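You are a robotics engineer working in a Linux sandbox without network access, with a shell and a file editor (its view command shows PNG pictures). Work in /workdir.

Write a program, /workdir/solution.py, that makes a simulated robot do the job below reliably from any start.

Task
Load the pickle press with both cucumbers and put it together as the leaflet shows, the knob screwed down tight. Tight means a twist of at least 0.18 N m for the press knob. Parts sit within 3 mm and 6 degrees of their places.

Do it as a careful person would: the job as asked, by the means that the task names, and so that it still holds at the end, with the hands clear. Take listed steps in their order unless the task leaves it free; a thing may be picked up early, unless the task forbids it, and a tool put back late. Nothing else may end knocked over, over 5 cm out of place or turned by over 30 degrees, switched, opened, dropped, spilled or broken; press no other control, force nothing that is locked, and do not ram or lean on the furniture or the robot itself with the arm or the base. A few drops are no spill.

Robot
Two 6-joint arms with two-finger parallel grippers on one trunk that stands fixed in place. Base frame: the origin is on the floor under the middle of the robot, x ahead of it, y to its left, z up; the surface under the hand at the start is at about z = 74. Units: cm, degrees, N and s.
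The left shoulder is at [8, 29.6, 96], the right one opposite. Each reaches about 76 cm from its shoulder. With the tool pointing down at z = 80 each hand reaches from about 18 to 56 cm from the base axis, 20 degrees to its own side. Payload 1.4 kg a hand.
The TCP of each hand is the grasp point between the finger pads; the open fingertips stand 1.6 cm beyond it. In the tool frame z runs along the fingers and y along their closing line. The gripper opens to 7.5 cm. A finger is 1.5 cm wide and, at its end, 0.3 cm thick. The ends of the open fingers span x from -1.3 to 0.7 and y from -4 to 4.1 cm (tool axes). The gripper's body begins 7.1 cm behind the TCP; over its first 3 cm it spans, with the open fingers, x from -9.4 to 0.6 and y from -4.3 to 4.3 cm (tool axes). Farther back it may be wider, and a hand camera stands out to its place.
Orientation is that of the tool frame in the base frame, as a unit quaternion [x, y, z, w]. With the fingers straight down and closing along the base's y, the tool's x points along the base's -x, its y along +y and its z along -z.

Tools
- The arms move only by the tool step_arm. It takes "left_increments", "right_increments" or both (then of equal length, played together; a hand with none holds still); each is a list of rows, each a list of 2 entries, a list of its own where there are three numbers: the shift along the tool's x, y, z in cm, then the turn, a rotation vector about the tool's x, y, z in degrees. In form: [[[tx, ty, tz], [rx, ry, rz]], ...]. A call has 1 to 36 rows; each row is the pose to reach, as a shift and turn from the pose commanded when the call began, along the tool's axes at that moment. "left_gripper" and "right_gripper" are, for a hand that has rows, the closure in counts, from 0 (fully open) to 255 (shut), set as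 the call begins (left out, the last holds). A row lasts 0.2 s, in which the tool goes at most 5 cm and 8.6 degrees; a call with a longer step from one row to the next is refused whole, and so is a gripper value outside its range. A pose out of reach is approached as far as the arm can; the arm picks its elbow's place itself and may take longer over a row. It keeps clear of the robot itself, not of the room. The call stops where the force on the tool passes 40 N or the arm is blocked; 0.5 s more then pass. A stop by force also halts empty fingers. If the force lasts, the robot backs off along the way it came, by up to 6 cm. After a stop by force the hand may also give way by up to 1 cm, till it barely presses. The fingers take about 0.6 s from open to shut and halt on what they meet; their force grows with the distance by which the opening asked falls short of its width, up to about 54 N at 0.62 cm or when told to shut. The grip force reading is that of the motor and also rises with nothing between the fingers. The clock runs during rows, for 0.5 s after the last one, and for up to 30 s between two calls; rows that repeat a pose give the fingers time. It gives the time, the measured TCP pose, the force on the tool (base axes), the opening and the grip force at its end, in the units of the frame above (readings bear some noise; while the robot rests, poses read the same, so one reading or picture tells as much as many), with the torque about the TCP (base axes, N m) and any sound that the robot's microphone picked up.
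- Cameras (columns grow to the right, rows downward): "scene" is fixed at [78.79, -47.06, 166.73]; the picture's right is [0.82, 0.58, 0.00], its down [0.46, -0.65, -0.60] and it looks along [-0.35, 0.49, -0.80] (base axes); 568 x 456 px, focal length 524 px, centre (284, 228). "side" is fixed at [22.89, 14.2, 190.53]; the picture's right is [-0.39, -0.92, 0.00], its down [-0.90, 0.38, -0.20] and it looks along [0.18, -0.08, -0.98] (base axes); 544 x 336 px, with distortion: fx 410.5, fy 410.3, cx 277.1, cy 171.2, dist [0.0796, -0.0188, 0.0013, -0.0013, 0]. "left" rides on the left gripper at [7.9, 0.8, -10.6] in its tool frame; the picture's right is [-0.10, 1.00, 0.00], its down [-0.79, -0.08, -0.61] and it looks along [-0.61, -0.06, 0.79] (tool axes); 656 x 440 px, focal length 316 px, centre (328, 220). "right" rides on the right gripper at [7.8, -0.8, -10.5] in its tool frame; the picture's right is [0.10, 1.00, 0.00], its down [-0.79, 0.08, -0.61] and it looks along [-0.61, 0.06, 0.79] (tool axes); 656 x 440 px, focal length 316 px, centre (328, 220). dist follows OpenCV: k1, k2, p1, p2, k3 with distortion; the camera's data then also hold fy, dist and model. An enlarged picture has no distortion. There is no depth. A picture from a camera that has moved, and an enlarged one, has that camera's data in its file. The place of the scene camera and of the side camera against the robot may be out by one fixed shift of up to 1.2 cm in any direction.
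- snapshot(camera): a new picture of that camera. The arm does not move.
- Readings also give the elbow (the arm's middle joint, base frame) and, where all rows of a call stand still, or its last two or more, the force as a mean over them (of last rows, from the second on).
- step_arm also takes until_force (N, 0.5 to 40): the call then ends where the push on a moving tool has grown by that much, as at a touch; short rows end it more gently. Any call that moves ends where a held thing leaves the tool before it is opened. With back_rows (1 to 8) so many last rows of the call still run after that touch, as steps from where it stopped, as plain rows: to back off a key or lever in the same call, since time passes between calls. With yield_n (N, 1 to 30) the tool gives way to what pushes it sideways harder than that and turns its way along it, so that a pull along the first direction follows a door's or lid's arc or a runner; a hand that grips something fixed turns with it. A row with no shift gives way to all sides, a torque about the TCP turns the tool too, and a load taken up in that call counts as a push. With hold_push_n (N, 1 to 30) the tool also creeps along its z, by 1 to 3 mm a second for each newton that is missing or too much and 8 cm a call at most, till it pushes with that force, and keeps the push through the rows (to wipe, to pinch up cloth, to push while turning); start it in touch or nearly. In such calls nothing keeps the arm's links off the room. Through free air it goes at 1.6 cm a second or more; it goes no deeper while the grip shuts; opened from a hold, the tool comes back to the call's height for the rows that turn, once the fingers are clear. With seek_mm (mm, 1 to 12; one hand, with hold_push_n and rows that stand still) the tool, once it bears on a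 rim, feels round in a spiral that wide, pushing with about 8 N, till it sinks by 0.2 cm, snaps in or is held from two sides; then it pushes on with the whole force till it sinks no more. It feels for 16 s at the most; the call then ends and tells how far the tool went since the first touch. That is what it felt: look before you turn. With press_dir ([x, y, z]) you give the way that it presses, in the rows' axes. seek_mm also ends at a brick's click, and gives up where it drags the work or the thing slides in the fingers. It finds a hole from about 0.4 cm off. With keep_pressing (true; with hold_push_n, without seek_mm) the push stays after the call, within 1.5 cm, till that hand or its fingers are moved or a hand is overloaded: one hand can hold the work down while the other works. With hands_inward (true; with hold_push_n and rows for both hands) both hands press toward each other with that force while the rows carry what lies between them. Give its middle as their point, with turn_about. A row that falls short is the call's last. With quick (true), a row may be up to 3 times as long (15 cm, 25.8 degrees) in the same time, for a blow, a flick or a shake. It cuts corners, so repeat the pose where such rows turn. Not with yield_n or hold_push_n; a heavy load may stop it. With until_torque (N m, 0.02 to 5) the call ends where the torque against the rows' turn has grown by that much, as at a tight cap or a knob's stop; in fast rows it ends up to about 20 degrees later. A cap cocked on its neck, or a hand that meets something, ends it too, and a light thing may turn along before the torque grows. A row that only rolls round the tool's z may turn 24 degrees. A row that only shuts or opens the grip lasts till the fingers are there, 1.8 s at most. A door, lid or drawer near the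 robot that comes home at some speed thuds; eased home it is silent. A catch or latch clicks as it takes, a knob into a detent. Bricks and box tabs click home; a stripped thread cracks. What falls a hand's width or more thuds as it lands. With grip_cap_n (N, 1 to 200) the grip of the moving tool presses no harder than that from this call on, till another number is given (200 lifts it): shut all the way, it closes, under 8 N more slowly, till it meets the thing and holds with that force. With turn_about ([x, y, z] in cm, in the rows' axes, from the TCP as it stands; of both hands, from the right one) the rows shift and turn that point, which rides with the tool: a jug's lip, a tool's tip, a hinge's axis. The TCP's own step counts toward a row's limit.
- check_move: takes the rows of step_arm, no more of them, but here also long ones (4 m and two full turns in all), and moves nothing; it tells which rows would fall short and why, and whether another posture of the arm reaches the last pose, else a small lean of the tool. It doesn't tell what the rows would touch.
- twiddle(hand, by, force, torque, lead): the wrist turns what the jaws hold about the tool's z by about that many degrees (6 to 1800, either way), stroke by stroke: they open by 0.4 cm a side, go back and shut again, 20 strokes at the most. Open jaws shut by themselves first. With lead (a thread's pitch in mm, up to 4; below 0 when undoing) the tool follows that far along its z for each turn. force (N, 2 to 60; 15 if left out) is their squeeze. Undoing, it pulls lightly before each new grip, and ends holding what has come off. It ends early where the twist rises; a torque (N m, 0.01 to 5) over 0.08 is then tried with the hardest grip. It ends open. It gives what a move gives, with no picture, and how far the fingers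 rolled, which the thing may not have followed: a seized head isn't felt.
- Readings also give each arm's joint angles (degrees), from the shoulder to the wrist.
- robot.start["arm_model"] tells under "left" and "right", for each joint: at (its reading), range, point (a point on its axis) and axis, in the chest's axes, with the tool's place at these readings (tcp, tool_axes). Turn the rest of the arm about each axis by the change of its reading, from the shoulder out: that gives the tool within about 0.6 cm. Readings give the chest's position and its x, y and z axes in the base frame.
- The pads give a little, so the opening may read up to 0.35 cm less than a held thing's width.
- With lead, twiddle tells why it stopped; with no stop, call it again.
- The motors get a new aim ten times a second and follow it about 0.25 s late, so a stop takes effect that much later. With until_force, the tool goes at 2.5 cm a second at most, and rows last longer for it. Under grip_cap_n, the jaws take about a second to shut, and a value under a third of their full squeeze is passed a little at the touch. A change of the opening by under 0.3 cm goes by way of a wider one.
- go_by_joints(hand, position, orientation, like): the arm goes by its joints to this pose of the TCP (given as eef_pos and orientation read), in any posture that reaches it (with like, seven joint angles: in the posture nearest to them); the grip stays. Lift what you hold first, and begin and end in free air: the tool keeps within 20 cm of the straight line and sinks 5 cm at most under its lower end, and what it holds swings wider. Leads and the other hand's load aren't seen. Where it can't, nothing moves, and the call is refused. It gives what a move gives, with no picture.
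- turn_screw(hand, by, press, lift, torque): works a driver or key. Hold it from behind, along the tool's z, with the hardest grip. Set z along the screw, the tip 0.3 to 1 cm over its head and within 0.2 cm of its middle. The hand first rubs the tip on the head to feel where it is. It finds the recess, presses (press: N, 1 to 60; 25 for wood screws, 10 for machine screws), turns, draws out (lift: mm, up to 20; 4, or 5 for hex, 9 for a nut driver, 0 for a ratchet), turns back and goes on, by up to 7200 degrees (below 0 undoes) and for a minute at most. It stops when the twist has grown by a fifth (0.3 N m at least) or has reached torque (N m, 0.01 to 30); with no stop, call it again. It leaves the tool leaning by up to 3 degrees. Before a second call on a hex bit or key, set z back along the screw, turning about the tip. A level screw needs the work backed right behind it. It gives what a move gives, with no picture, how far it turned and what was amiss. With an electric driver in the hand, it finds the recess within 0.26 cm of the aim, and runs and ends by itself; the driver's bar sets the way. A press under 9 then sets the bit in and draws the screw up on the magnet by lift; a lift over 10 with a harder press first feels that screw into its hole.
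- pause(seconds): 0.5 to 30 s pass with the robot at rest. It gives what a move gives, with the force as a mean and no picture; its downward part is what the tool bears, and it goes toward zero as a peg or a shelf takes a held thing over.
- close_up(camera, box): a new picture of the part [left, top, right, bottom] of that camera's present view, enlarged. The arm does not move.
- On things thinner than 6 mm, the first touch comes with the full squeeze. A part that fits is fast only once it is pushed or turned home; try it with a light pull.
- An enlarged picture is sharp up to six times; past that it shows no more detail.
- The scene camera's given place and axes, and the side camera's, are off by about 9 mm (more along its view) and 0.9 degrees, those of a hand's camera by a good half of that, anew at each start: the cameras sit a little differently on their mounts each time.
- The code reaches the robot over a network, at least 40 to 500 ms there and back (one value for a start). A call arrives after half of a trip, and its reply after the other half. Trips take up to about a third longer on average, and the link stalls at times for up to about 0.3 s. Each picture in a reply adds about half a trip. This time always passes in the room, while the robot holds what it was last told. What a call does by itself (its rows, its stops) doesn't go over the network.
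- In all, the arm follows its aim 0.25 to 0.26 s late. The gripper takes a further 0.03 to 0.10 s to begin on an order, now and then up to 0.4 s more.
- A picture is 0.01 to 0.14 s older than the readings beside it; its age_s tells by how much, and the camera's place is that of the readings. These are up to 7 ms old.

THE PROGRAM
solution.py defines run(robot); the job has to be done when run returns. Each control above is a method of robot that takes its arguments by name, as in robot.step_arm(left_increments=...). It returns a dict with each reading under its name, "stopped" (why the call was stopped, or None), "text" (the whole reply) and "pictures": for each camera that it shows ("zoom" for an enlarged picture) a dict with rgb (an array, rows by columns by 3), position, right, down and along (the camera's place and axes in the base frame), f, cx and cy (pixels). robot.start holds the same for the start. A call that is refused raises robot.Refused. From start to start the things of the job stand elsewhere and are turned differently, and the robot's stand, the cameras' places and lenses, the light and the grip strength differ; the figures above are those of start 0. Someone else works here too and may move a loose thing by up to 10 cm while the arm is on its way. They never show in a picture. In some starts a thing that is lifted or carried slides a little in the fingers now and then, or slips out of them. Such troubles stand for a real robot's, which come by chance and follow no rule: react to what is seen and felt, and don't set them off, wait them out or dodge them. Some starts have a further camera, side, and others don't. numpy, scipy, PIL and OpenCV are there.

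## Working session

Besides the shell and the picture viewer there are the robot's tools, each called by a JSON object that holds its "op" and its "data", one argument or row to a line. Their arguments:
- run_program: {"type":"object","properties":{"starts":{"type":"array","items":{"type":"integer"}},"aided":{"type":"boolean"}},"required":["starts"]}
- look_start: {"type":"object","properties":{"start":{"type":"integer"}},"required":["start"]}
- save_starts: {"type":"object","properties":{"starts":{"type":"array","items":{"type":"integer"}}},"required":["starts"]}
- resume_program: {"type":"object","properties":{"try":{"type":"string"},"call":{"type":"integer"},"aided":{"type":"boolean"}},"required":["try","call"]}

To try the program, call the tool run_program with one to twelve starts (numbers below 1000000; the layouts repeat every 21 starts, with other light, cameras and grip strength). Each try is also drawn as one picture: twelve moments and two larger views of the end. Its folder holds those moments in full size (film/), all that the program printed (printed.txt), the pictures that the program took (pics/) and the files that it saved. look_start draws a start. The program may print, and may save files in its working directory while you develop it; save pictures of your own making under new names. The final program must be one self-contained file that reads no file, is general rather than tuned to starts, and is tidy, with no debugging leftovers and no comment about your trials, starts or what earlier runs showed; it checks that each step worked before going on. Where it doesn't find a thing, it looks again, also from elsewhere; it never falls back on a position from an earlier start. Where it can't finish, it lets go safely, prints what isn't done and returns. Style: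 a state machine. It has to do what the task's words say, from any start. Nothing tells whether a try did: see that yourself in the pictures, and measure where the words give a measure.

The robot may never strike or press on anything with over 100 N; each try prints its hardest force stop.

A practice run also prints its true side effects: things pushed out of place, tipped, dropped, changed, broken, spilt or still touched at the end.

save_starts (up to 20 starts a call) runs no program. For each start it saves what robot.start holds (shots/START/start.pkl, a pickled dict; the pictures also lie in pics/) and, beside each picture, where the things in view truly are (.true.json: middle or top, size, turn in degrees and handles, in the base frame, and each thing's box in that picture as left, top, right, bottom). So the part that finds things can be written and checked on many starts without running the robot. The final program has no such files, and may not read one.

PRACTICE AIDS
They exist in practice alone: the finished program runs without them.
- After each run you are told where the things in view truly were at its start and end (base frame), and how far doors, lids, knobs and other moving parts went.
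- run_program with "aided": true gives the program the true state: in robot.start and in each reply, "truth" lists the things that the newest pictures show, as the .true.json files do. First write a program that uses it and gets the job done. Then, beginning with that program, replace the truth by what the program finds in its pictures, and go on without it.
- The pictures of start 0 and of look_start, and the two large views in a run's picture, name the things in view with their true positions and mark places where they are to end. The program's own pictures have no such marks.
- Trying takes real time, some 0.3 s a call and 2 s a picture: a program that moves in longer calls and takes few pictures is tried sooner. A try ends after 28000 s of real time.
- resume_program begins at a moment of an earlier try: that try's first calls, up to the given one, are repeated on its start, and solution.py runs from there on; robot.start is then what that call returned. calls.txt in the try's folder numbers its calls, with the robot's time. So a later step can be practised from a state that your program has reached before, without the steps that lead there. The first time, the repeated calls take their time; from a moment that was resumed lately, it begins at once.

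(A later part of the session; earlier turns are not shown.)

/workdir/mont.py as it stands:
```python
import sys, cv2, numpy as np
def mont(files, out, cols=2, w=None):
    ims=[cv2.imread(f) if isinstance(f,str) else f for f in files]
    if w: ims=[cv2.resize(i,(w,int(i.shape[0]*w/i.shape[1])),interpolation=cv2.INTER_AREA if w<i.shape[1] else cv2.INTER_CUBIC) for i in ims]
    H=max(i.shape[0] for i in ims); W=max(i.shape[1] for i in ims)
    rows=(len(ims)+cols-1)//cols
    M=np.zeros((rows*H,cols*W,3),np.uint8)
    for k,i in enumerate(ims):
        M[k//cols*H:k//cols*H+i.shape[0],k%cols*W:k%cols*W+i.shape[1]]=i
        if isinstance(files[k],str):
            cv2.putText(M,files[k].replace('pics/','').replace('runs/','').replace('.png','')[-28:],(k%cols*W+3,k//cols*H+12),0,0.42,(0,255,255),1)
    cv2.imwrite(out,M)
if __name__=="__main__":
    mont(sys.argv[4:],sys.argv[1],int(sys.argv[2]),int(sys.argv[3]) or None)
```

```bash
cd /workdir && cat src/f_calib.py src/g_parts.py src/h_eyes.py
```

```text
# ---------------------------------------------------------------- calibrating the arms

class Calibration:
    """Finds the arms' errors: seen from any posture, a resting part has to come out level and in one place."""

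    def __init__(self, arms):
        self.arms = list(arms)
        self.marks = []
        self.sightings = []

    def new_mark(self, frame, height):
        """Enter a part that rests level at a known height; gives its number."""
        rest = levelled(frame)
        rest[2, 3] = height
        self.marks.append([rest, rest.copy()])
        return len(self.marks) - 1

    def add(self, mark, arm, posture, in_tool, spread):
        far = max(1.0, norm(in_tool[:3, 3] - arm.mount[:3, 3]) / 22)
        sigma = np.hypot(np.array([0.06, 0.06, 0.06, 0.2, 0.2, 0.25]) * far, 2 * spread)
        self.sightings.append((mark, arm, *posture, in_tool, sigma))
        for leniency in (30.0, 8.0, 3.0, 3.0):
            self.improve(leniency)

    def improve(self, leniency):
        count = len(ERROR_MEAN)
        size = 2 * count + 6 * len(self.marks)
        rows = [np.eye(2 * count, size) / np.tile(ERROR_SIGMA, 2)[:, None]]
        misses = [(ERROR_MEAN - arm.errors) / ERROR_SIGMA for arm in self.arms]

        def enter(block, miss, sigma):
            weight = 1 / (sigma * np.sqrt(1 + np.mean((miss / sigma) ** 2) / leniency ** 2))
            rows.append(block * weight[:, None])
            misses.append(miss * weight)

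        for mark, (rest, frame) in enumerate(self.marks):
            enter(np.eye(6, size, 2 * count + 6 * mark), difference(rest, frame),
                  np.array([30, 30, 0.04, 0.1, 0.1, 90]))
        for mark, arm, joints, play, in_tool, sigma in self.sightings:
            frame = self.marks[mark][1]
            tool, change = arm.model(joints, play, frame[:3, 3])
            block = -np.eye(6, size, 2 * count + 6 * mark)
            first = count * self.arms.index(arm)
            block[:, first:first + count] = change
            enter(block, difference(frame, tool @ in_tool), sigma)
        matrix = np.vstack(rows)
        step = np.linalg.solve(matrix.T @ matrix, matrix.T @ np.concatenate(misses))
        for arm, part in zip(self.arms, step[:2 * count].reshape(2, -1)):
            arm.errors += part
        for entry, part in zip(self.marks, step[2 * count:].reshape(-1, 6)):
            entry[1] = nudged(entry[1], part)



# ---------------------------------------------------------------- the parts, and searching for them

class Part:
    """A thing of the job: what it looks like, how it is gripped, and where it was last seen."""

    def __init__(self, name, outline, half_size, face, period, colour, colour_spread, grip, seat, foot=0.0):
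        self.name, self.own_outline = name, outline
        self.half_size = np.array(half_size, float)
        self.face = face                    # height of the surface that shows its colour
        self.period = period                # the turn after which it looks the same; 0 if round
        self.colour, self.colour_spread = np.array(colour), np.array(colour_spread)
        self.width, self.grip_height, self.force = grip
        self.seat = pose(seat)              # its place in the tub's frame
        self.foot = foot                    # height of its origin over what it rests on
        self.frame = None
        self.mark = None
        self.handled = False
        self.fitted = False
        self.least_score = dict(knob=0.42, plate=0.3, lid=0.25).get(name, 0.15)

    def outline(self, eye):
        return self.own_outline(eye)

    def points(self, frame=None):
        return apply(self.frame if frame is None else frame, self.outline(np.array([20.0, 15.0, 30.0]))[:, :3])

    def turns(self, step, span=180.0):
        """Turns about the vertical that are worth telling apart, the smallest first."""
        turns = np.arange(-90, 90, step)
        return sorted((t for t in turns if abs(t) <= span and -self.period / 2 <= t < self.period / 2), key=abs) or [0]


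class Tub(Part):
    """The tub, together with all that has been put into it."""

    def __init__(self):
        super().__init__("tub", None, (9.5, 6.75), 3.0, 180, (-0.15, -0.19, -0.1), (0.06, 0.07, 0.2),
                         (1.2, 7.6, 40), (0, 0, 0))
        self.contents = {}

    def rim(self):
        corner = circle(1.1, 24)[0]
        sides = [rectangle(D["tub_l"] - inset, D["tub_w"] - inset, 1.0)[0] for inset in (0, D["tub_t"])]
        corners = corner + np.sign(corner) * [D["tub_l"] - 1.3, D["tub_w"] - 1.3, 0]
        return apply(self.frame, np.vstack([corners] + sides) + D["tub_h"] * UP)

    def post(self):
        return apply(self.frame, np.vstack([circle(D["post_r"], 10)[0] + z * UP for z in (7, 8, 9, D["post_h"])]))

    def outline(self, eye):
        inside = self.contents

        def of(name):
            seat = inside[name].seat
            rows = inside[name].outline(apply(inv(seat), eye))
            rows[:, :9] = (rows[:, :9].reshape(-1, 3) @ seat[:3, :3].T).reshape(-1, 9)
            rows[:, :3] += seat[:3, 3]
            return rows

        if "lid" in inside:
            lid = of("lid")
            if "knob" in inside:
                return lid[np.linalg.norm(lid[:, :2], axis=1) > 3]
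            return np.vstack([lid[np.linalg.norm(lid[:, :2], axis=1) > 3], post_outline(eye, 8.8)])
        if "sleeve" in inside:
            return np.vstack([wall_outline(eye), of("sleeve")])
        if "plate" in inside:
            return np.vstack([wall_outline(eye), post_outline(eye, 6.0)])
        return np.vstack([wall_outline(eye), post_outline(eye, 4.0)]) if inside else tub_outline(eye)


def make_parts():
    white, white_spread = (-0.1, -0.09, 0.2), (0.06, 0.07, 0.25)
    cucumbers = [Part(name, cucumber_outline, (7.8, 1.3), 0.3, 180, (0.2, -0.66, -0.73), (0.15, 0.3, 0.4),
                      (2.6, 0.3, 22), (0, y, 1.7), foot=1.3)
                 for name, y in (("first cucumber", 3.2), ("second cucumber", -3.2))]
    return [Tub(), *cucumbers,
            Part("plate", plate_outline, (8.7, 5.95), 0.4, 180, white, white_spread, (2.6, 1.9, 40), (0, 0, 3.0)),
            Part("sleeve", sleeve_outline, (1.2, 1.2), 1.6, 0, (-0.27, -0.95, -0.05), (0.12, 0.22, 0.4),
                 (2.4, 2.0, 30), (0, 0, 5.8)),
            Part("lid", lid_outline, (9.7, 6.95), 0.8, 180, (-1.2, -0.32, 0.05), (0.25, 0.2, 0.4),
                 (4.0, 1.95, 45), (0, 0, 5.35)),
            Part("knob", knob_outline, (2.3, 2.3), 3.0, 60, white, white_spread, (4.5, 2.3, 30), (0, 0, 8.6))]


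MAP_STEP = 0.4
MAP_CELLS = np.stack(np.meshgrid(np.arange(14, 82, MAP_STEP), np.arange(-62, 74, MAP_STEP), indexing="ij"), axis=-1)


def likeness(view, z, colour, spread):
    """A map of the table, as seen at the height z: how like the colour each cell is, and which cells show."""
    pixels = view.project(np.dstack([MAP_CELLS, np.full(MAP_CELLS.shape[:2], z)]))
    shown = view.shows(pixels)
    r, g, b = (np.log(sample(plane, pixels) + 0.03) for plane in view.planes)
    distance = (np.dstack([g - r, b - g, np.maximum(r, g)]) - colour) / spread
    return (np.exp(-0.5 * np.sum(distance ** 2, axis=2)) * shown).astype(np.float32), shown


def colour_spots(view, part, count=5):
    """Patches of the part's colour, size and shape in the picture, as (how clear, pose)."""
    z = TABLE_Z + 0.2 + part.foot
    alike, _ = likeness(view, z + part.face, part.colour, part.colour_spread)
    extent = np.ceil((norm(part.half_size) + 3) / MAP_STEP)
    offsets = np.moveaxis(np.mgrid[-extent:extent + 1, -extent:extent + 1], 0, -1) * MAP_STEP
    turns = part.turns(10) if part.period == 180 else [0]
    responses = []
    for turn in turns:
        beyond = np.max(np.abs(offsets @ rot_z(turn)[:2, :2]) - part.half_size, axis=2)
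        inner, outer = beyond < 0, (beyond > 0.8) & (beyond < 2.2)
        responses.append(cv2.filter2D(alike, -1, inner / inner.sum() - outer / outer.sum()))
    response, best_turn = np.max(responses, axis=0), np.argmax(responses, axis=0)
    spots = []
    while len(spots) < count and response.max() > 0.15:
        cell = np.unravel_index(response.argmax(), response.shape)
        spot = pose([*MAP_CELLS[cell], z], rot_z(turns[best_turn[cell]]))
        spots.append((response[cell], spot))
        local = (MAP_CELLS - MAP_CELLS[cell]) @ spot[:2, :2]
        response[np.all(np.abs(local) < part.half_size + 1.0, axis=2)] = 0
    return spots


def fit_near(view, part, guess, sigma, span=1.2, turn=6.0):
    """Fit a part that lies within about span cm and turn degrees of the guess."""
    turns = part.turns(10) if part.period < 180 else part.turns(3, turn)
    _, frame = sweep(view, part.outline, guess, span, max(0.2, span / 6), turns)
    frame = refine([view], part.outline, frame, sigma, 0.4 + 0.6 * sigma[2]).frame
    frame = nudged(guess, difference(frame, guess) * [1, 1, 0, 0, 0, 1]) if sigma[2] < 0.5 else frame
    return refine([view], part.outline, frame, sigma, 0.3 + 0.2 * sigma[2])


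def search(view, part, sigma):
    """Fits of the part anywhere on the table, as (score, fit)."""
    found = []
    for clearness, spot in colour_spots(view, part):
        fit = fit_near(view, part, spot, sigma, 2.0 if part.period == 180 else 1.2)
        contrast, _ = sweep(view, part.outline, fit.frame, 0, 0.25, [0])
        if fit.good():
            found.append((clearness * contrast * fit.match * fit.in_view, fit))
    return sorted(found, key=lambda entry: -entry[0])


# ---------------------------------------------------------------- looking

RESTING = np.array([1.0, 1.0, 0.25, 0.5, 0.5, 5.0])
ON_TABLE = np.array([1.0, 1.0, 0.1, 0.3, 0.3, 5.0])
ANYHOW = np.array([2.0, 2.0, 2.0, 4.0, 4.0, 6.0])
FINGER_GAUGE = np.array([-0.09, 0.0, 0.12])


class Eyes:
    """Takes pictures, finds the parts in them, and lets each sighting better the arms' calibration."""

    def __init__(self, link):
        self.link, self.arms = link, link.arms
        self.calibration = Calibration(self.arms.values())
        self.gains, self.shifts = {}, {}

    def view_of(self, camera, picture, gain=None):
        own = self.arms.get(camera)
        frame = shifted(camera_frame(picture), self.shifts.get(camera, 0))
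        if own:
            own.note_joints(own.chain.inverse(frame @ inv(own.given_mount)))
            frame = own.frame @ own.mount
        view = View(picture, frame, gain)
        view.camera, view.posture = camera, own and (own.joints, own.play)
        self.gains[camera] = view.gain
        for arm in self.arms.values():
            for body in arm.bodies()[:5 if arm is own else None]:
                view.hide(body, 0.08 if arm is own else 0.3)
        note_view(view)
        return view

    def refresh(self, view):
        """Bring a hand camera's view up to the newest calibration."""
        if view.posture:
            arm = self.arms[view.camera]
            view.frame = arm.model(*view.posture) @ arm.mount

    def align(self, view, parts):
        """Shift a fixed camera's view so that it agrees with the hand cameras about the wide parts."""
        shifts = []
        for part in parts:
            found = search(view, part, 1.6 * RESTING) if part.mark is not None else []
            if found and found[0][0] > part.least_score:
                shifts.append((self.calibration.marks[part.mark][1] - found[0][1].frame)[:3, 3])
        shifts = [shift for shift in shifts if norm(shift) < 10]
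        if shifts:
            self.shifts[view.camera] = self.shifts.get(view.camera, 0) + np.median(shifts, axis=0)
            view.frame = shifted(view.frame, np.median(shifts, axis=0))

    def snapshot(self, camera):
        return self.view_of(camera, self.link.call("snapshot", camera=camera)["pictures"][camera])

    def close_up(self, arm, points, margin):
        """An enlarged picture from the arm's camera of these points and margin cm around them."""
        lens = self.link.start["pictures"][arm.side]
        size = np.array(lens["rgb"].shape[1::-1])
        local = apply(inv(arm.frame @ arm.mount), points)
        depth = np.maximum(local[:, 2:], 2.0)
        pixels = local[:, :2] / depth * lens["f"] + [lens["cx"], lens["cy"]]
        pad = margin * lens["f"] / depth
        low, high = np.clip((pixels - pad).min(axis=0), 0, size), np.clip((pixels + pad).max(axis=0), 0, size)
        half = size * max(np.max((high - low) / size), 0.22) / 2
        middle = np.clip((low + high) / 2, half, size - half)
        box = np.r_[middle - half, middle + half].round().astype(int).tolist()
        picture = self.link.call("close_up", camera=arm.side, box=box)["pictures"]["zoom"]
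        return self.view_of(arm.side, picture, self.gains[arm.side])

    def find_mount(self, arm):
        """Find how the camera sits on the hand from where it sees the fingers."""
        picture = self.link.call("snapshot", camera=arm.side)["pictures"][arm.side]
        gain = self.view_of(arm.side, picture).gain
        views = [View(shot, arm.given_mount, gain) for shot in (picture, self.link.start["pictures"][arm.side])]
        rows = finger_outline(arm.opening)
        rows[:, :3] += FINGER_GAUGE
        _, guess = max((sweep(views[0], lambda eye: rows, pose([0, 0, z]), 1.2, 0.15, [0]) for z in (-0.8, 0, 0.8)),
                       key=lambda entry: entry[0])
        fit = refine(views, lambda eye: rows, guess, [0.6, 0.6, 0.6, 0.4, 0.4, 0.4], 0.4)
        note_fit("fingers", views[0], lambda eye: rows, fit)
        if fit.good(0.4):
            arm.mount = inv(fit.frame) @ arm.given_mount

    def learn(self, view, part, frame):
        """Enter a hand camera's sighting of a wide, resting part into the calibration."""
        arm = self.arms[view.camera]
        fit = refine([view], part.outline, frame, ANYHOW / 2, 0.15)
        if not fit.good(0.65, 0.6):
            return
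        if part.mark is None:
            on_tray = part.name != "tub" and not part.handled
            part.mark = self.calibration.new_mark(fit.frame, TABLE_Z + TRAY_FLOOR * on_tray)
        note("   learn", view.camera, part.name, difference(fit.frame, self.calibration.marks[part.mark][1]).round(2), fit.spread.round(2))
        self.calibration.add(part.mark, arm, view.posture, arm.mount @ inv(view.frame) @ fit.frame, fit.spread)
        self.refresh(view)

    def sight(self, arm, part, cover=None, others=()):
        """Find a resting part from where the arm stands, also if it has been shifted; tells whether it was found.

        cover gives the points of a held thing that is in the way, others the places of look-alikes.
        """
        sigma = ON_TABLE * [1, 1, 0.2, 1, 0.3, 1] if part.foot else RESTING if part.fitted else ON_TABLE
        guess = part.frame
        for again in (False, True):
            view = self.close_up(arm, part.points(guess), 1.8)
            if cover is not None:
                view.hide(cover, 0.15)
            if part.name != "tub" and not part.fitted:
                guess = on_support(view, part, guess)
            fit = fit_near(view, part, guess, sigma)
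            note_fit(part.name, view, part.outline, fit)
            if fit.good(0.6, 0.35):
                step = difference(fit.frame, part.frame)
                if norm(step[:2]) > 0.6 or abs(step[5]) > 1.5:
                    part.mark, part.handled = None, True
                in_camera = inv(view.frame) @ fit.frame
                if part.name == "tub" or part.mark is not None:
                    self.learn(view, part, fit.frame)
                part.frame = levelled(view.frame @ in_camera)
                note("  sight", part.name, fs(part.frame), "truth", tr(part.name.split()[-1]))
                return True
            if again:
                break
            view = self.snapshot(arm.side)
            if cover is not None:
                view.hide(cover, 0.15)
            guess = find_shifted(view, part, sigma, others)
            if guess is None:
                break
        return False

    def in_hand(self, arm, part, held):
        """The held part's pose in the tool frame, as its hand's camera shows it; None if it doesn't."""
        guess = arm.frame @ held
        view = self.close_up(arm, part.points(guess), 1.0)
        fit = refine([view], part.outline, guess, [0.3, 0.3, 0.2, 1.5, 1.5, 3.0], 0.5)
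        fit = refine([view], part.outline, fit.frame, [0.3, 0.3, 0.2, 1.5, 1.5, 3.0], 0.2)
        note_fit("held " + part.name, view, part.outline, fit)
        note("  in hand", difference(fit.frame, guess).round(2), "truth", tr(part.name.split()[-1]))
        return arm.mount @ inv(view.frame) @ fit.frame if fit.good(0.55, 0.15) else None


def on_support(view, part, frame):
    """The pose brought to the height of the table, or of a tray's floor if the wood round it is redder."""
    around = apply(frame, rectangle(*(part.half_size + 0.8))[0] - part.foot * UP)
    pixels = view.project(around)
    pixels = pixels[view.shows(pixels)]
    if len(pixels) < 10:
        return frame
    red, green = (sample(plane, pixels) + 0.03 for plane in view.planes[:2])
    on_tray = np.median(np.log(green / red)) < -0.37
    return shifted(frame, UP * (TABLE_Z + TRAY_FLOOR * on_tray + part.foot - frame[2, 3]))


def find_shifted(view, part, sigma, others=()):
    """Where a part has got to within a hand's width of its last place; None if the view doesn't show it."""
    fits = [fit for score, fit in search(view, part, sigma) if score > part.least_score]
    if part.name == "tub":
        _, guess = sweep(view, part.outline, part.frame, 11, 0.5, part.turns(5, 30))
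        fits.append(fit_near(view, part, guess, sigma))
    fits = [fit for fit in fits if fit.good(0.6, 0.35) and norm((fit.frame - part.frame)[:2, 3]) < 16
            and all(norm((fit.frame - other)[:2, 3]) > 2 for other in others)]
    if not fits:
        return None
    frame = max(fits, key=lambda fit: fit.match * np.sqrt(fit.in_view)).frame
    turn = wrap(yaw_of(frame) - yaw_of(part.frame), part.period or 1e-3)
    return pose(frame[:3, 3], rot_z(yaw_of(part.frame) + turn))


def likely_places(views, part):
    """Places at which the views show the part, the best attested first."""
    groups = []
    for view in sorted(views, key=lambda view: not view.posture):
        for score, fit in search(view, part, RESTING * (1 if view.posture else 1.6)):
            if score > part.least_score:
                reach = 2.0 if view.posture else 2.6
                group = next((g for g in groups if norm((g[1] - fit.frame)[:2, 3]) < reach), None)
                if group is None:
                    groups.append([score, levelled(fit.frame)])
                else:
                    group[0] += score
    note("  places", part.name, [(round(g[0], 2), fs(g[1])) for g in sorted(groups, key=lambda g: -g[0])], tr(part.name.split()[-1]))
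    return [frame for _, frame in sorted(groups, key=lambda group: -group[0])]


def bare_table(views):
    """A map of the cells that most of the views show as bare table."""
    votes, count = 0, 0
    for view in views:
        alike, shown = likeness(view, TABLE_Z, (-0.27, -0.38, -0.15), (0.075, 0.11, 0.45))
        weight = shown * (1.0 if view.posture else 0.4)
        votes, count = votes + weight * (alike > 0.3), count + weight
    return cv2.medianBlur((votes > 0.45 * count).astype(np.uint8), 5) > 0
```

```bash
cd /workdir && cat src/i_plan.py src/j_moves.py
```

```text
# ---------------------------------------------------------------- planning

PAD = np.array([0.0, 0.0, 0.75])
TRAVEL_Z = TABLE_Z + 17.0
LOOK_BACK = 10.0
SIGHT_ANGLE = 18.0


@lru_cache(maxsize=None)
def hand_faces(opening):
    pieces = hand_pieces(opening)
    return [ConvexHull(piece).equations for piece in [np.vstack(pieces[:2]), np.vstack(pieces[2:4])] + pieces[4:]]


def clearance(frame, opening, points):
    """The least gap between the hand at this pose and any of the points."""
    local = apply(inv(frame), points)
    return min(np.max(local @ faces[:, :3].T + faces[:, 3], axis=1).min() for faces in hand_faces(round(opening, 1)))


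def backed(frame, distance):
    return frame @ pose([0, 0, -distance])


def raised(frame, z=TRAVEL_Z):
    return shifted(frame, UP * max(z - frame[2, 3], 0.0))


def strain(arm, *frames):
    """How awkward the worst of these poses is for the arm; infinite if one is out of reach."""
    worst = 0.0
    for frame in frames:
        joints = arm.joints_for(frame, rounds=1)
        room = arm.chain.room(joints)
        if room < 2.0:
            return np.inf
        worst = max(worst, (max(12 - room, 0) / 7) ** 2 + ((joints[4] - 90) / 45) ** 2 + (joints[5] / 110) ** 2)
    return worst


def crowding(gap, wanted):
    return 5 * max(1 - gap / wanted, 0) ** 2 if gap > -0.1 else np.inf


def wide_opening(part):
    return min(part.width + (1.8 if part.foot else 2.4), FULL_OPENING)


def holds(arm, part):
    """Ways to hold the part, as (cost, pose of the part in the tool frame)."""
    outward = bearing(part.frame[:3, 3] - arm.chain.base) - yaw_of(part.frame)
    if part.foot:
        headings, offsets = (0, 180), (-4.5, -3.8, 1.9, 2.6, 3.3, 4.1)
    else:
        headings, offsets = range(0, 360, 60) if part.name == "knob" else outward + np.arange(-80, 81, 20), (0,)
    for heading, offset, tilt in product(headings, offsets, range(0, 56, 5)):
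        if abs(wrap(heading - outward)) < 105:
            grip = pose(offset * rot_z(heading)[:, 0] + part.grip_height * UP, tool_axes(heading, tilt))
            yield (tilt / 30) ** 2 + (offset / 5) ** 2, pose(PAD) @ inv(grip)


def tilt_of(held):
    """Angle between the fingers and the upright axis of the part they hold."""
    return 180 - lean_of(held)


def pick_options(arms, part, obstacles):
    """Workable ways to pick the part up, as (cost, arm, pose of the part in the tool frame), the best first."""
    options = []
    for arm in arms:
        for cost, held in holds(arm, part) if arm.reach_to(part.frame[:3, 3]) < 76 else ():
            tool = part.frame @ inv(held)
            cost += strain(arm, tool, raised(tool, TRAVEL_Z - 3), backed(tool, LOOK_BACK))
            if cost < np.inf:
                gap = min(clearance(backed(tool, back), wide_opening(part), obstacles) for back in (0, 3, 6, LOOK_BACK))
                options.append((cost + crowding(gap, 0.6 if part.fitted else 1.2), arm, held))
    return sorted((option for option in options if option[0] < np.inf), key=lambda option: option[0])


def placements(arm, part, held, target):
    """Poses of the held part that amount to the target."""
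    if part.period == 180:
        rolls = (0, -5, 5, -10, 10) if part.foot else (0,)
        return [target @ pose(rotation=rot([roll, 0, 0]) @ rot_z(turn)) for turn in (0, 180) for roll in rolls]
    outward = bearing(target[:3, 3] - arm.chain.base) + 90 - bearing((target @ inv(held))[:3, 1])
    return [target @ pose(rotation=rot_z(outward + turn)) for turn in (0, -35, 35)]


def best_placement(arm, part, held, target, obstacles):
    """The easiest way to put the held part at the target, as (cost, pose relative to the target)."""
    best = (np.inf, None)
    for frame in placements(arm, part, held, target):
        tool = frame @ inv(held)
        cost = strain(arm, tool, raised(tool, TRAVEL_Z - 2))
        if cost < best[0]:
            cost += crowding(clearance(tool, part.width + 0.4, obstacles), 0.55)
            best = min(best, (cost, inv(target) @ frame), key=lambda entry: entry[0])
    return best


def plan_carry(options, part, target, obstacles, most_tilt=60):
    """The pick option that best suits a target, as (cost, arm, pose in the tool frame); the cost may be infinite."""
    best = (np.inf, None, None)
    for cost, arm, held in options:
        if cost < best[0] and tilt_of(held) <= most_tilt + 0.1:
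            cost += best_placement(arm, part, held, target, obstacles)[0]
            best = min(best, (cost, arm, held), key=lambda entry: entry[0])
    return best


def looking_pose(arm, point, distance, heading, tilt):
    """A tool pose from which the camera sees the point, that far off, clear of the fingers."""
    sight = rot([0, -SIGHT_ANGLE, 0]) @ [0, 0, distance]
    return pose(point, tool_axes(heading, tilt)) @ pose(-arm.mount[:3, 3] - sight)


def best_look(arm, point, distance, swing=0.0, tilt=0.0, avoid=None):
    """The reachable looking pose nearest to the wish that keeps away from the points in avoid."""
    outward = bearing(point - arm.chain.base)
    best = (np.inf, None)
    for more, turn, lean in product((0, 6, 12, 20, 30), (0, -20, 20, -40, 40, -60, 60), range(0, 51, 10)):
        cost = more / 8 + (turn / 50) ** 2 + ((lean - tilt) / 15) ** 2
        frame = looking_pose(arm, point, distance + more, outward + swing + turn, lean)
        if cost < best[0] and frame[2, 3] > TRAVEL_Z - 1:
            cost += strain(arm, frame)
            if cost < best[0] and (avoid is None or clearance(frame, FULL_OPENING, avoid) > 6):
                best = (cost, frame)
    if best[1] is None:
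        raise Trouble(f"the {arm.side} hand has nowhere to look from")
    return best[1]


def footprint(part, frame, margin=0.0):
    """The cells of the table's map that a part covers."""
    return np.all(np.abs((MAP_CELLS - frame[:2, 3]) @ frame[:2, :2]) < part.half_size + margin, axis=2)


def free_spots(bare, parts, part, turn=0.0):
    """A map of the gap, in cm, that the part would have round it at each cell of the table."""
    free = bare | (footprint(part, part.frame, 1.2) if part.name == "tub" else False)
    for other in parts:
        if other is not part and not other.fitted:
            free = free & ~footprint(other, other.frame, 1.5 if other.period < 180 or other.name == "tub" else 0.0)
    gaps = cv2.distanceTransform(np.pad(free, 1).astype(np.uint8), cv2.DIST_L2, 5)[1:-1, 1:-1] * MAP_STEP
    middle = pose([*MAP_CELLS[32, 32], 0], rot_z(yaw_of(part.frame) + turn))
    return cv2.erode(gaps, footprint(part, middle)[:65, :65].astype(np.uint8), borderValue=0)


# ---------------------------------------------------------------- moving about

def travel(arm, goal):
    """Go to a pose: straight if it is close by, else up, across and down."""
    start = arm.frame
    step = difference(goal, start)
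    if norm(step[:2]) < 3.0 and norm(step[3:]) < 12.0:
        arm.line_to(goal, 8.0)
        return
    up, over = (highest(arm, end) for end in (start, goal))
    path = arm.line_path(start, up, 9.0) if up[2, 3] > start[2, 3] + 0.5 else []
    path += arm.swing_path(path[-1] if path else arm.joints, arm.joints_for(over))
    if over[2, 3] > goal[2, 3] + 0.05:
        path += arm.line_path(over, goal, 7.0)
    arm.follow(path)


def highest(arm, frame):
    """The pose at travelling height over this one; at the end of the arm's reach it is drawn in a little."""
    inward = unit((arm.chain.base - frame[:3, 3]) * [1, 1, 0])
    for draw in range(0, 9):
        above = nudged(raised(frame), np.r_[0.5 * draw * inward, 1.5 * draw * np.cross(UP, inward)])
        if arm.chain.room(arm.joints_for(above)) > 0.5:
            return above if frame[2, 3] < TRAVEL_Z else frame
    return frame


def own_side(arm, position, heading, tilt):
    """A pose given for the left arm, mirrored for the right one."""
    return pose(np.array(position) * [1, arm.sign, 1], tool_axes(arm.sign * heading, tilt))


def park(arm):
    goal = own_side(arm, (26, 42, 98), 30, 3)
    if norm(difference(goal, arm.frame)[:3]) > 3:
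        travel(arm, goal)
```

```bash
cd /workdir && cat src/k_job.py; cat dev/debug.py dev/lib.py resume.sh build.sh
```

```text
# ---------------------------------------------------------------- the job

SURVEY_POSES = [((28, 20, 102), -25, 14), ((32, 16, 99), -70, 8), ((30, 36, 102), 12, 12)]
FURTHER_POSES = [((42, 42, 100), 20, 22), ((44, 22, 100), -10, 22), ((38, 6, 100), -40, 18), ((22, 28, 96), 0, 0)]
POST_TOP = 10.0
UPRIGHT_REACH = 42.0


class Job:
    """The state machine.  Each state is a method that does one step, checks it and returns the next state."""

    def __init__(self, robot):
        self.link = Link(robot)
        self.arms = list(self.link.arms.values())
        self.eyes = Eyes(self.link)
        self.parts = make_parts()
        self.tub, self.knob = self.parts[0], self.parts[-1]
        self.bare = None
        self.arm = self.part = self.held = self.spot = None
        self.tub_known = False
        self.tight = False
        self.troubles = 0

    def run(self, state=None):
        state = state or self.survey
        while state:
            note("STATE", state.__name__, self.part and self.part.name, self.arm and self.arm.side)
            keep_state(self, state)
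            try:
                state = state()
            except Trouble as trouble:
                note("TROUBLE", trouble)
                print("trouble:", trouble)
                return

    def other(self, arm):
        return self.arms[arm is self.arms[0]]

    def obstacles(self, part):
        """Points of all that the hand must keep off while it handles this part."""
        on_post = part is self.tub or (part.fitted and not part.foot)
        return np.vstack([self.tub.rim()] + ([] if on_post else [self.tub.post()])
                         + [other.points() for other in self.parts[1:] if other is not part and not other.fitted])

    def look_alikes(self, part):
        return [other.frame for other in self.parts if other.foot and part.foot and other is not part]

    # -- finding things

    def survey(self):
        """Look the table over with every camera and find all parts."""
        eyes = self.eyes
        for arm in self.arms:
            park(arm)
        views = [eyes.snapshot(camera) for camera in self.link.start["pictures"] if camera not in self.link.arms]
        for arm in self.arms:
            for station in SURVEY_POSES:
                travel(arm, own_side(arm, *station))
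                if station is SURVEY_POSES[0]:
                    eyes.find_mount(arm)
                view = eyes.snapshot(arm.side)
                views.append(view)
                for part in self.parts[::-1]:
                    found = search(view, part, ANYHOW) if part.half_size[1] > 5 else []
                    if found and found[0][0] > part.least_score:
                        close = eyes.close_up(arm, part.points(found[0][1].frame), 1.5)
                        fit = refine([close], part.outline, found[0][1].frame, ANYHOW, 0.3)
                        note_fit(part.name, close, part.outline, fit)
                        eyes.learn(close, part, fit.frame)
                        eyes.refresh(view)
            park(arm)
        for view in views:
            eyes.refresh(view)
            if not view.posture:
                eyes.align(view, self.parts)
        self.bare = bare_table(views)
        for part in self.parts:
            taken = [frame for frame in self.look_alikes(part) if frame is not None]
            places = [p for p in likely_places(views, part) if all(norm((p - t)[:2, 3]) > 2.5 for t in taken)]
            if not places:
                raise Trouble(f"the {part.name} was not found")
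            part.frame = places[0]
        return self.choose_step

    def choose_step(self):
        self.spot = None
        waiting = [part for part in self.parts[1:] if not part.fitted]
        if not waiting:
            return self.finish if self.tight else self.tighten
        if min(arm.reach_to(self.tub.frame[:3, 3]) for arm in self.arms) > UPRIGHT_REACH:
            self.part, self.tub_known = self.tub, False
            return self.approach
        if not self.tub_known:
            return self.study_tub
        self.part = waiting[0]
        return self.approach

    def study_tub(self):
        """Look at the tub from all sides with both hands, which calibrates the arms where it matters."""
        for arm in self.arms[::-1]:
            park(self.other(arm))
            for distance, swing, tilt in ((30, 0, 0), (27, 50, 15), (32, 0, 35), (27, -50, 15)):
                travel(arm, best_look(arm, apply(self.tub.frame, 4 * UP), distance, swing, tilt))
                if not self.eyes.sight(arm, self.tub):
                    raise Trouble("the tub is not where it was")
        note("errors", *[arm.errors.round(2) for arm in self.arms])
        self.tub_known = True
        return self.choose_step

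    # -- fetching a part

    def tub_spots(self):
        """Free places for the tub where a hand can stand upright over it, the handiest first."""
        reach = np.array([np.linalg.norm(MAP_CELLS - arm.chain.base[:2], axis=2) for arm in self.arms])
        base = (np.where(reach.min(axis=0) < UPRIGHT_REACH - 1.5, 0, np.inf)
                + 0.12 * np.maximum(reach - UPRIGHT_REACH + 2, 0).sum(axis=0)
                + 0.2 * np.maximum(30 - reach.min(axis=0), 0)
                + 0.02 * np.linalg.norm(MAP_CELLS - self.tub.frame[:2, 3], axis=2))
        spots = []
        for turn in (0, -20, 20, -45, 45, -70, 70, 90):
            gaps = free_spots(self.bare, self.parts, self.tub, turn)
            costs = base + np.where(gaps > 0, 0.5 * np.maximum(2.5 - gaps, 0) ** 2, np.inf) + abs(turn) / 40
            cell = np.unravel_index(costs.argmin(), costs.shape)
            if costs[cell] < np.inf:
                spots.append((costs[cell], pose([*MAP_CELLS[cell], TABLE_Z], rot_z(yaw_of(self.tub.frame) + turn))))
        return [frame for _, frame in sorted(spots, key=lambda spot: spot[0])]

    def staging_spots(self, part):
        """Free places from which the hand nearest to the tub can take the part over."""
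        taker = min(self.arms, key=lambda arm: arm.reach_to(self.tub.frame[:3, 3]) + 3 * arm.sign)
        if taker.reach_to(self.tub.frame[:3, 3]) > UPRIGHT_REACH:
            taker = self.other(taker)
        giver = min(self.arms, key=lambda arm: arm.reach_to(part.frame[:3, 3]))
        take, give = (np.linalg.norm(MAP_CELLS - arm.chain.base[:2], axis=2) for arm in (taker, giver))
        gaps = free_spots(self.bare, self.parts, part)
        costs = (np.where((gaps > 0.5) & (take < UPRIGHT_REACH + 1) & (take > 22) & (give > 22), 0, np.inf)
                 + 0.2 * np.maximum(3 - gaps, 0) ** 2 + 0.1 * np.maximum(give - 44, 0) + 0.03 * np.abs(take - 36)
                 + sum(0.5 * footprint(self.tub, self.tub.frame, margin) for margin in (4, 6, 8, 10))
                 + 5 * footprint(part, part.frame, 3))
        spots = []
        while len(spots) < 6 and costs.min() < np.inf:
            place = MAP_CELLS[np.unravel_index(costs.argmin(), costs.shape)]
            spots.append(pose([*place, TABLE_Z + part.foot], part.frame[:3, :3]))
            costs[np.linalg.norm(MAP_CELLS - place, axis=2) < 5] = np.inf
        return spots

    def plan(self):
        """Choose the arm and the hold, and a place to set the part down if it cannot go straight to the press."""
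        part = self.part
        obstacles = self.obstacles(part)
        options = pick_options(self.arms, part, obstacles)
        if part is not self.tub:
            most_tilt = dict(knob=0, sleeve=30).get(part.name, 40)
            cost, arm, held = plan_carry(options, part, self.tub.frame @ part.seat, obstacles, most_tilt)
            if cost < 8:
                return arm, held, None
        for spot in self.tub_spots() if part is self.tub else self.staging_spots(part):
            cost, arm, held = plan_carry(options, part, spot, obstacles)
            if cost < np.inf:
                return arm, held, spot
        raise Trouble(f"no hand can get at the {part.name}")

    def approach(self):
        """Bring the open fingers just short of the part, looking twice on the way."""
        part = self.part
        self.arm, self.held, self.spot = self.plan()
        arm, planned = self.arm, part.frame
        note("  plan", arm.side, "tilt", round(tilt_of(self.held)), self.held[:3, 3].round(1), self.spot is not None and fs(self.spot))
        park(self.other(arm))
        arm.set_opening(FULL_OPENING, rows=1)
        for back, allowed in ((LOOK_BACK, 2.0), (4.5 if part is self.tub else 3.2, 0.8)):
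            travel(arm, backed(part.frame @ inv(self.held), back))
            if not self.eyes.sight(arm, part, others=self.look_alikes(part)):
                raise Trouble(f"the {part.name} is not where it was")
            if not part.period:
                part.frame[:3, :3] = planned[:3, :3]
            step = difference(part.frame, planned)
            if norm(step[:2]) > allowed or abs(step[5]) > 10:
                return self.choose_step
            planned = part.frame
        return self.grasp

    def grasp(self):
        arm, part = self.arm, self.part
        tool = part.frame @ inv(self.held)
        arm.set_opening(wide_opening(part), rows=1)
        arm.line_to(tool, 2.0, backed(tool, 3.2), free=False)
        if norm(apply(arm.frame, PAD) - apply(tool, PAD)) < 0.7:
            arm.trim(tool, PAD, 0.12, 2)
        miss = apply(arm.frame, PAD) - apply(tool, PAD)
        note("  grasp miss", miss.round(2))
        if norm(miss) > 0.7:
            raise Trouble(f"the fingers did not get round the {part.name}")
        part.mark, part.handled = None, True
        arm.squeeze(part.force)
        note("  gripped", arm.opening, DEV["reply"][arm.side + "_grip_force"])
        if not -0.5 < arm.opening - part.width < 0.45:
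            raise Trouble(f"the fingers did not close on the {part.name}")
        arm.holding = True
        self.held = inv(arm.frame) @ part.frame
        self.held[1, 3] = 0.0
        arm.line_to(shifted(tool, 2.0 * UP), 3.0, free=False)
        arm.line_to(highest(arm, tool), 8.0, shifted(tool, 2.0 * UP))
        self.feel_hold()
        if self.spot is not None:
            return self.set_down
        return self.load if part.foot else self.mount

    def feel_hold(self):
        """See how the part lies in the fingers now."""
        held = self.eyes.in_hand(self.arm, self.part, self.held)
        if held is None:
            raise Dropped(f"the {self.part.name} is not in the fingers as it should be")
        self.held = held

    def let_go(self, gap):
        arm, part = self.arm, self.part
        part.frame = levelled(arm.frame @ self.held)
        note("  before release", fs(arm.frame @ self.held), tr(part.name.split()[-1]), "tub", tr("tub"))
        arm.set_opening(part.width + 2 * gap, rows=4)
        start = arm.frame
        arm.line_to(backed(start, 3.0), 3.0, free=False)
        arm.line_to(backed(start, LOOK_BACK), 8.0, backed(start, 3.0))
        arm.set_opening(FULL_OPENING, rows=1)

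    def set_down(self):
        """Stand the held part on a free place of the table."""
        arm, part = self.arm, self.part
        cost, turn = best_placement(arm, part, self.held, self.spot, self.obstacles(part))
        if turn is None:
            raise Trouble(f"the {part.name} cannot be set down as it is held")
        target = self.spot @ turn
        travel(arm, shifted(target @ inv(self.held), 2.0 * UP))
        self.feel_hold()
        arm.line_to(shifted(target @ inv(self.held), -0.3 * UP), 2.0, free=False)
        self.let_go(1.0)
        if not self.eyes.sight(arm, part, others=self.look_alikes(part)):
            raise Trouble(f"the {part.name} does not stand where it was put")
        return self.choose_step

    # -- building the press

    def sight_tub(self, arm, holder=None):
        cover = holder and self.part.points(holder.frame @ self.held)
        if not self.eyes.sight(arm, self.tub, cover):
            raise Trouble("the tub is not where it was")

    def load(self):
        """Lay the held cucumber beside the post."""
        arm, part, tub = self.arm, self.part, self.tub
        cost, turn = best_placement(arm, part, self.held, tub.frame @ part.seat, self.obstacles(part))
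        if turn is None:
            raise Trouble(f"the {part.name} cannot go into the tub as it is held")

        def tool(height):
            return shifted(tub.frame @ part.seat @ turn @ inv(self.held), height * UP)

        travel(arm, highest(arm, tool(0)))
        self.sight_tub(arm, arm)
        arm.line_to(tool(6.0), 6.0)
        self.feel_hold()
        self.sight_tub(arm, arm)
        tub.mark = None
        arm.line_to(tool(0.5), 2.0, tool(6.0), free=False)
        note("  low", fs(inv(tub.frame) @ arm.frame @ self.held), rel("cucumber"), tr("tub"))
        arm.trim(tool(0), self.held[:3, 3], 0.08, 4)
        arm.dip(arm.frame[2, 3] - tool(0)[2, 3])
        note("  down", fs(inv(tub.frame) @ arm.frame @ self.held), rel("cucumber"), tr("tub"))
        self.let_go(0.25)
        return self.check

    def watch(self, witness):
        """Find the tub under a wide held part through the other hand's camera, which sees both."""
        arm, part, tub = self.arm, self.part, self.tub
        believed = arm.frame @ self.held
        view = self.eyes.close_up(witness, np.vstack([part.points(believed), tub.points()]), 1.5)
        seen = fit_near(view, part, believed, np.array([0.6, 0.6, 0.12, 0.6, 0.6, 2.0]), 0.8, 0)
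        note_fit("watched " + part.name, view, part.outline, seen)
        view.hide(part.points(seen.frame), 0.1)
        below = fit_near(view, tub, tub.frame, ON_TABLE, 1.2, 3)
        note_fit("watched tub", view, tub.outline, below)
        if not (seen.good(0.55, 0.4) and below.good(0.55, 0.25)):
            raise Trouble(f"the {part.name} does not show over the tub")
        offset = difference(believed, seen.frame) * [1, 1, 0, 0, 0, 1]
        note("  watch: offset", difference(believed, seen.frame).round(2), "tub moved", difference(nudged(below.frame, offset), tub.frame).round(2), "truth", tr(part.name), tr("tub"))
        tub.frame = levelled(nudged(below.frame, offset))

    def mount(self):
        """Lower the held part over the post."""
        arm, part, tub = self.arm, self.part, self.tub
        cost, turn = best_placement(arm, part, self.held, tub.frame @ part.seat, self.obstacles(part))
        if turn is None:
            raise Trouble(f"the {part.name} cannot go onto the post as it is held")

        def tool(height):
            return tub.frame @ pose(height * UP) @ turn @ inv(self.held)

        witness = self.other(arm) if part.half_size[1] > 5 else None
        travel(arm, tool(POST_TOP + (3.0 if witness else 4.5)))
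        self.feel_hold()
        if witness:
            avoid = np.vstack(arm.bodies() + [part.points(arm.frame @ self.held)])
            travel(witness, best_look(witness, apply(tub.frame, 8 * UP), 34, 0, 40, avoid))
            self.watch(witness)
        else:
            self.sight_tub(arm, arm)
        arm.line_to(tool(POST_TOP + 0.7), 2.0)
        if witness:
            self.watch(witness)
        else:
            self.feel_hold()
        arm.trim(tool(POST_TOP), self.held[:3, 3])
        note("  over post", fs(inv(tub.frame) @ arm.frame @ self.held), rel(part.name), tr("tub"))
        tub.mark = None
        seat = part.seat[2, 3]
        arm.dip(arm.frame[2, 3] - tool(POST_TOP - 0.4)[2, 3])
        note("  dipped", fs(inv(tub.frame) @ arm.frame @ self.held), rel(part.name), tr("tub"))
        if part is self.knob:
            part.fitted = True
            return self.tighten
        entry = arm.frame

        def below(height):
            return shifted(entry, UP * (TABLE_Z + height - (entry @ self.held)[2, 3]))

        arm.line_to(below(POST_TOP - 1.4), 1.2, free=False)
        note("  entered", fs(inv(tub.frame) @ arm.frame @ self.held), rel(part.name), tr("tub"))
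        if (inv(tub.frame) @ arm.frame @ self.held)[2, 3] > POST_TOP - 0.6:
            raise Trouble(f"the {part.name} stands on the post")
        arm.line_to(below(seat - 0.4), 2.0, below(POST_TOP - 1.4), free=False)
        note("  lowered", fs(inv(tub.frame) @ arm.frame @ self.held), rel(part.name), tr("tub"))
        self.let_go(0.8)
        return self.check

    def check(self):
        """See whether the part just put in sits in its place."""
        arm, part, tub = self.arm, self.part, self.tub
        park(self.other(arm))
        tub.contents[part.name] = part
        travel(arm, best_look(arm, apply(tub.frame, 4 * UP), 26))
        self.sight_tub(arm)
        part.frame, part.fitted = tub.frame @ part.seat, True
        if not self.eyes.sight(arm, part, others=self.look_alikes(part)):
            raise Trouble(f"the {part.name} is not in its place")
        note("  CHECK", part.name, fs(inv(tub.frame) @ part.frame), rel(part.name.split()[-1]))
        part.fitted = True
        return self.choose_step

    def tighten(self):
        return None

    def finish(self):
        for arm in self.arms:
            park(arm)


def run(robot):
    Job(robot).run()

# ---- development only
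import pickle, time
np.set_printoptions(suppress=True, linewidth=200)
DEV = dict(calls=0, truth={}, clock=0, log=None, pics=0, reply=None)
def count_call(): DEV["calls"] += 1
def keep_truth(r):
    DEV["clock"] = r.get("clock", DEV["clock"])
    if "clock" in r: DEV["reply"] = r
    extra = [l for l in r["text"].split("\n") if "sound" in l.lower() or "heard" in l.lower()]
    if extra: note("SOUND", extra)
    cs = [t for t in r.get("truth") or [] if t["name"] == "cucumber"]
    if len(cs) == 2: DEV["truth"]["cucumbers"] = cs
    for t in r.get("truth") or []:
        n = t["name"] if "tray" in t["name"] else t["name"].split()[-1]
        if n != "cucumber": DEV["truth"][n] = t
def tpose(t):
    return pose(t["centre"] if t["name"] == "cucumber" else t["centre"][:2] + [t["foot_top_z"][0]], rot_z(t["yaw"]))
def tr(n):
    t = DEV["truth"].get("cucumbers" if n == "cucumber" else n)
    return None if t is None else [(x["centre"], x["yaw"], x["tilt"], x["foot_top_z"][0]) for x in (t if isinstance(t, list) else [t])]
def fs(T): return f"{T[:3,3].round(2)} y{yaw_of(T):.1f} l{lean_of(T):.1f}"
def note(*a):
    if DEV["log"] is None: DEV["log"] = open("notes.txt", "w")
    print(DEV["calls"], f"{DEV['clock']:.0f}s", *a, file=DEV["log"], flush=True)
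def note_fit(tag, view, outline, fit):
    im = view.rgb[:, :, ::-1].copy()
    if outline is not None:
        px = projected_outline(view, outline, fit.frame)[2]
        for u, s in zip(px, view.shows(px)):
            if np.abs(u).max() < 5000: cv2.circle(im, tuple((u * 8).round().astype(int)), 8, (255, 0, 255) if s else (255, 128, 0), -1, cv2.LINE_AA, 3)
        note("  fit", tag, fs(fit.frame), f"m{fit.match:.2f} v{fit.in_view:.2f}", fit.spread.round(2))
    DEV["pics"] += 1
    cv2.imwrite(f"v{DEV['calls']:04d}_{DEV['pics']:03d}_{tag.replace(' ', '_')}.jpg", im)
def note_view(view):
    with open("views.pkl", "ab") as f:
        pickle.dump(dict(call=DEV["calls"], camera=view.camera, posture=view.posture, frame=view.frame, f=view.f, centre=view.centre, gain=view.gain, hidden=cv2.imencode(".png", view.hidden)[1], jpg=cv2.imencode(".jpg", view.rgb, [1, 97])[1], truth=dict(DEV["truth"])), f)
def rel(n):
    t = DEV["truth"].get("cucumbers" if n == "cucumber" else n)
    if t is None or "tub" not in DEV["truth"]: return None
    return [fs(inv(tpose(DEV["truth"]["tub"])) @ tpose(x)) + f" t{x['tilt']}" for x in (t if isinstance(t, list) else [t])]
class _P(pickle.Pickler):
    def persistent_id(self, o):
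        if o is DEV.get("robot") and o is not None: return "robot"
        if callable(o) and globals().get(getattr(o, "__name__", "")) is o: return "g:" + o.__name__
class _U(pickle.Unpickler):
    def persistent_load(self, p): return DEV["robot"] if p == "robot" else globals()[p[2:]]
def _flat(o, seen):
    return o
def keep_state(job, state):
    DEV["robot"] = job.link.robot
    start = job.link.start
    job.link.start = dict(start, pictures={k: dict(v, rgb=np.zeros(v["rgb"].shape[:2] + (0,), np.uint8)) for k, v in start["pictures"].items()})
    try:
        with open(f"s{DEV['calls']:04d}_{state.__name__}.pkl", "wb") as f: _P(f).dump((job, state.__name__, DEV["calls"], DEV["truth"]))
    except Exception as e: note("no state", e)
    job.link.start = start
def load_state(robot, blob):
    import io, base64, zlib
    DEV["robot"] = robot
    job, name, DEV["calls"], DEV["truth"] = _U(io.BytesIO(zlib.decompress(base64.b64decode(blob)))).load()
    return job, name
import glob as _g
for _f in sorted(_g.glob('/workdir/src/[a-y]_*.py')): exec(compile(open(_f).read(),_f,'exec'))
import pickle,glob,json,time,sys
from mont import mont
np.set_printoptions(suppress=True,linewidth=200)
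from an0 import loadrun,img,camT,rpose,rq,Kin
def draw(view,outline,frame,im=None,col=(255,0,255)):
    if im is None: im=view.rgb[:,:,::-1].copy()
    pts,ch,px,n=projected_outline(view,outline,frame)
    for u,s in zip(px,view.shows(px)):
        if np.abs(u).max()<5000: cv2.circle(im,tuple((u*8).round().astype(int)),8,col if s else (128,128,128),-1,cv2.LINE_AA,3)
    return im
def tpose(t):
    n=t['name'].split()[-1]
    return pose(t['centre'] if n=='cucumber' else t['centre'][:2]+[t['foot_top_z'][0]],rot_z(t['yaw']))
exec(open('/workdir/dev/debug.py').read())
def note(*a): print(*a)
def note_fit(*a): pass
def note_view(*a): pass
def loadviews(d):
    out={}
    with open(d+'/views.pkl','rb') as f:
        while True:
            try: e=pickle.load(f)
            except EOFError: break
            out[e['call']]=e
    return out
def mkview(e):
    v=View(dict(rgb=cv2.imdecode(e['jpg'],1),f=e['f'],cx=e['centre'][0]+.5,cy=e['centre'][1]+.5),e['frame'],e['gain'])
    v.hidden=cv2.imdecode(e['hidden'],0);v.camera=e['camera'];v.posture=e['posture'];v.truth=e['truth'];return v
def loadstate(f):
    DEV['robot']='R'
    return _U(open(f,'rb')).load()[0]
#!/bin/bash
# usage: resume.sh state.pkl [test file defining test(job, name)]
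cd /workdir; ./build.sh $2 >/dev/null
python3 - "$1" "$2" >> solution.py <<'F'
import sys,zlib,base64
print("BLOB=%r"%base64.b64encode(zlib.compress(open(sys.argv[1],'rb').read())))
print("def run(robot):\n    job,name=load_state(robot,BLOB)\n    "+("test(job,name)" if sys.argv[2] else "job.run(getattr(job,name))"))
F
python3 -m py_compile solution.py; ls -la solution.py
#!/bin/bash
# usage: build.sh [test file]
cd /workdir; cat src/[a-y]_*.py dev/debug.py "$@" > solution.py; python3 -m py_compile solution.py && wc -l solution.py
```

```bash
cd /workdir && ls runs/011_start0 && cat runs/011_start0/notes.txt | tail -30
```

```text
calls.txt
film
film.png
notes.txt
pics
printed.txt
s0048_approach.pkl
s0048_choose_step.pkl
solution.py
v0051_001_first_cucumber.jpg
v0053_002_first_cucumber.jpg
views.pkl
48 0s STATE choose_step None None
48 0s STATE approach first cucumber None
48 0s   plan left tilt 35 [-3.5  0.   3.6] False
51 105s   fit first cucumber [51.13 51.14 75.3 ] y-7.3 l0.0 m0.54 v1.00 [0.04 0.01 0.02 0.3  0.09 0.12]
53 105s   fit first cucumber [51.12 51.14 75.3 ] y-7.3 l0.0 m0.59 v1.00 [0.03 0.01 0.02 0.3  0.09 0.12]
53 105s TROUBLE the first cucumber is not where it was
```

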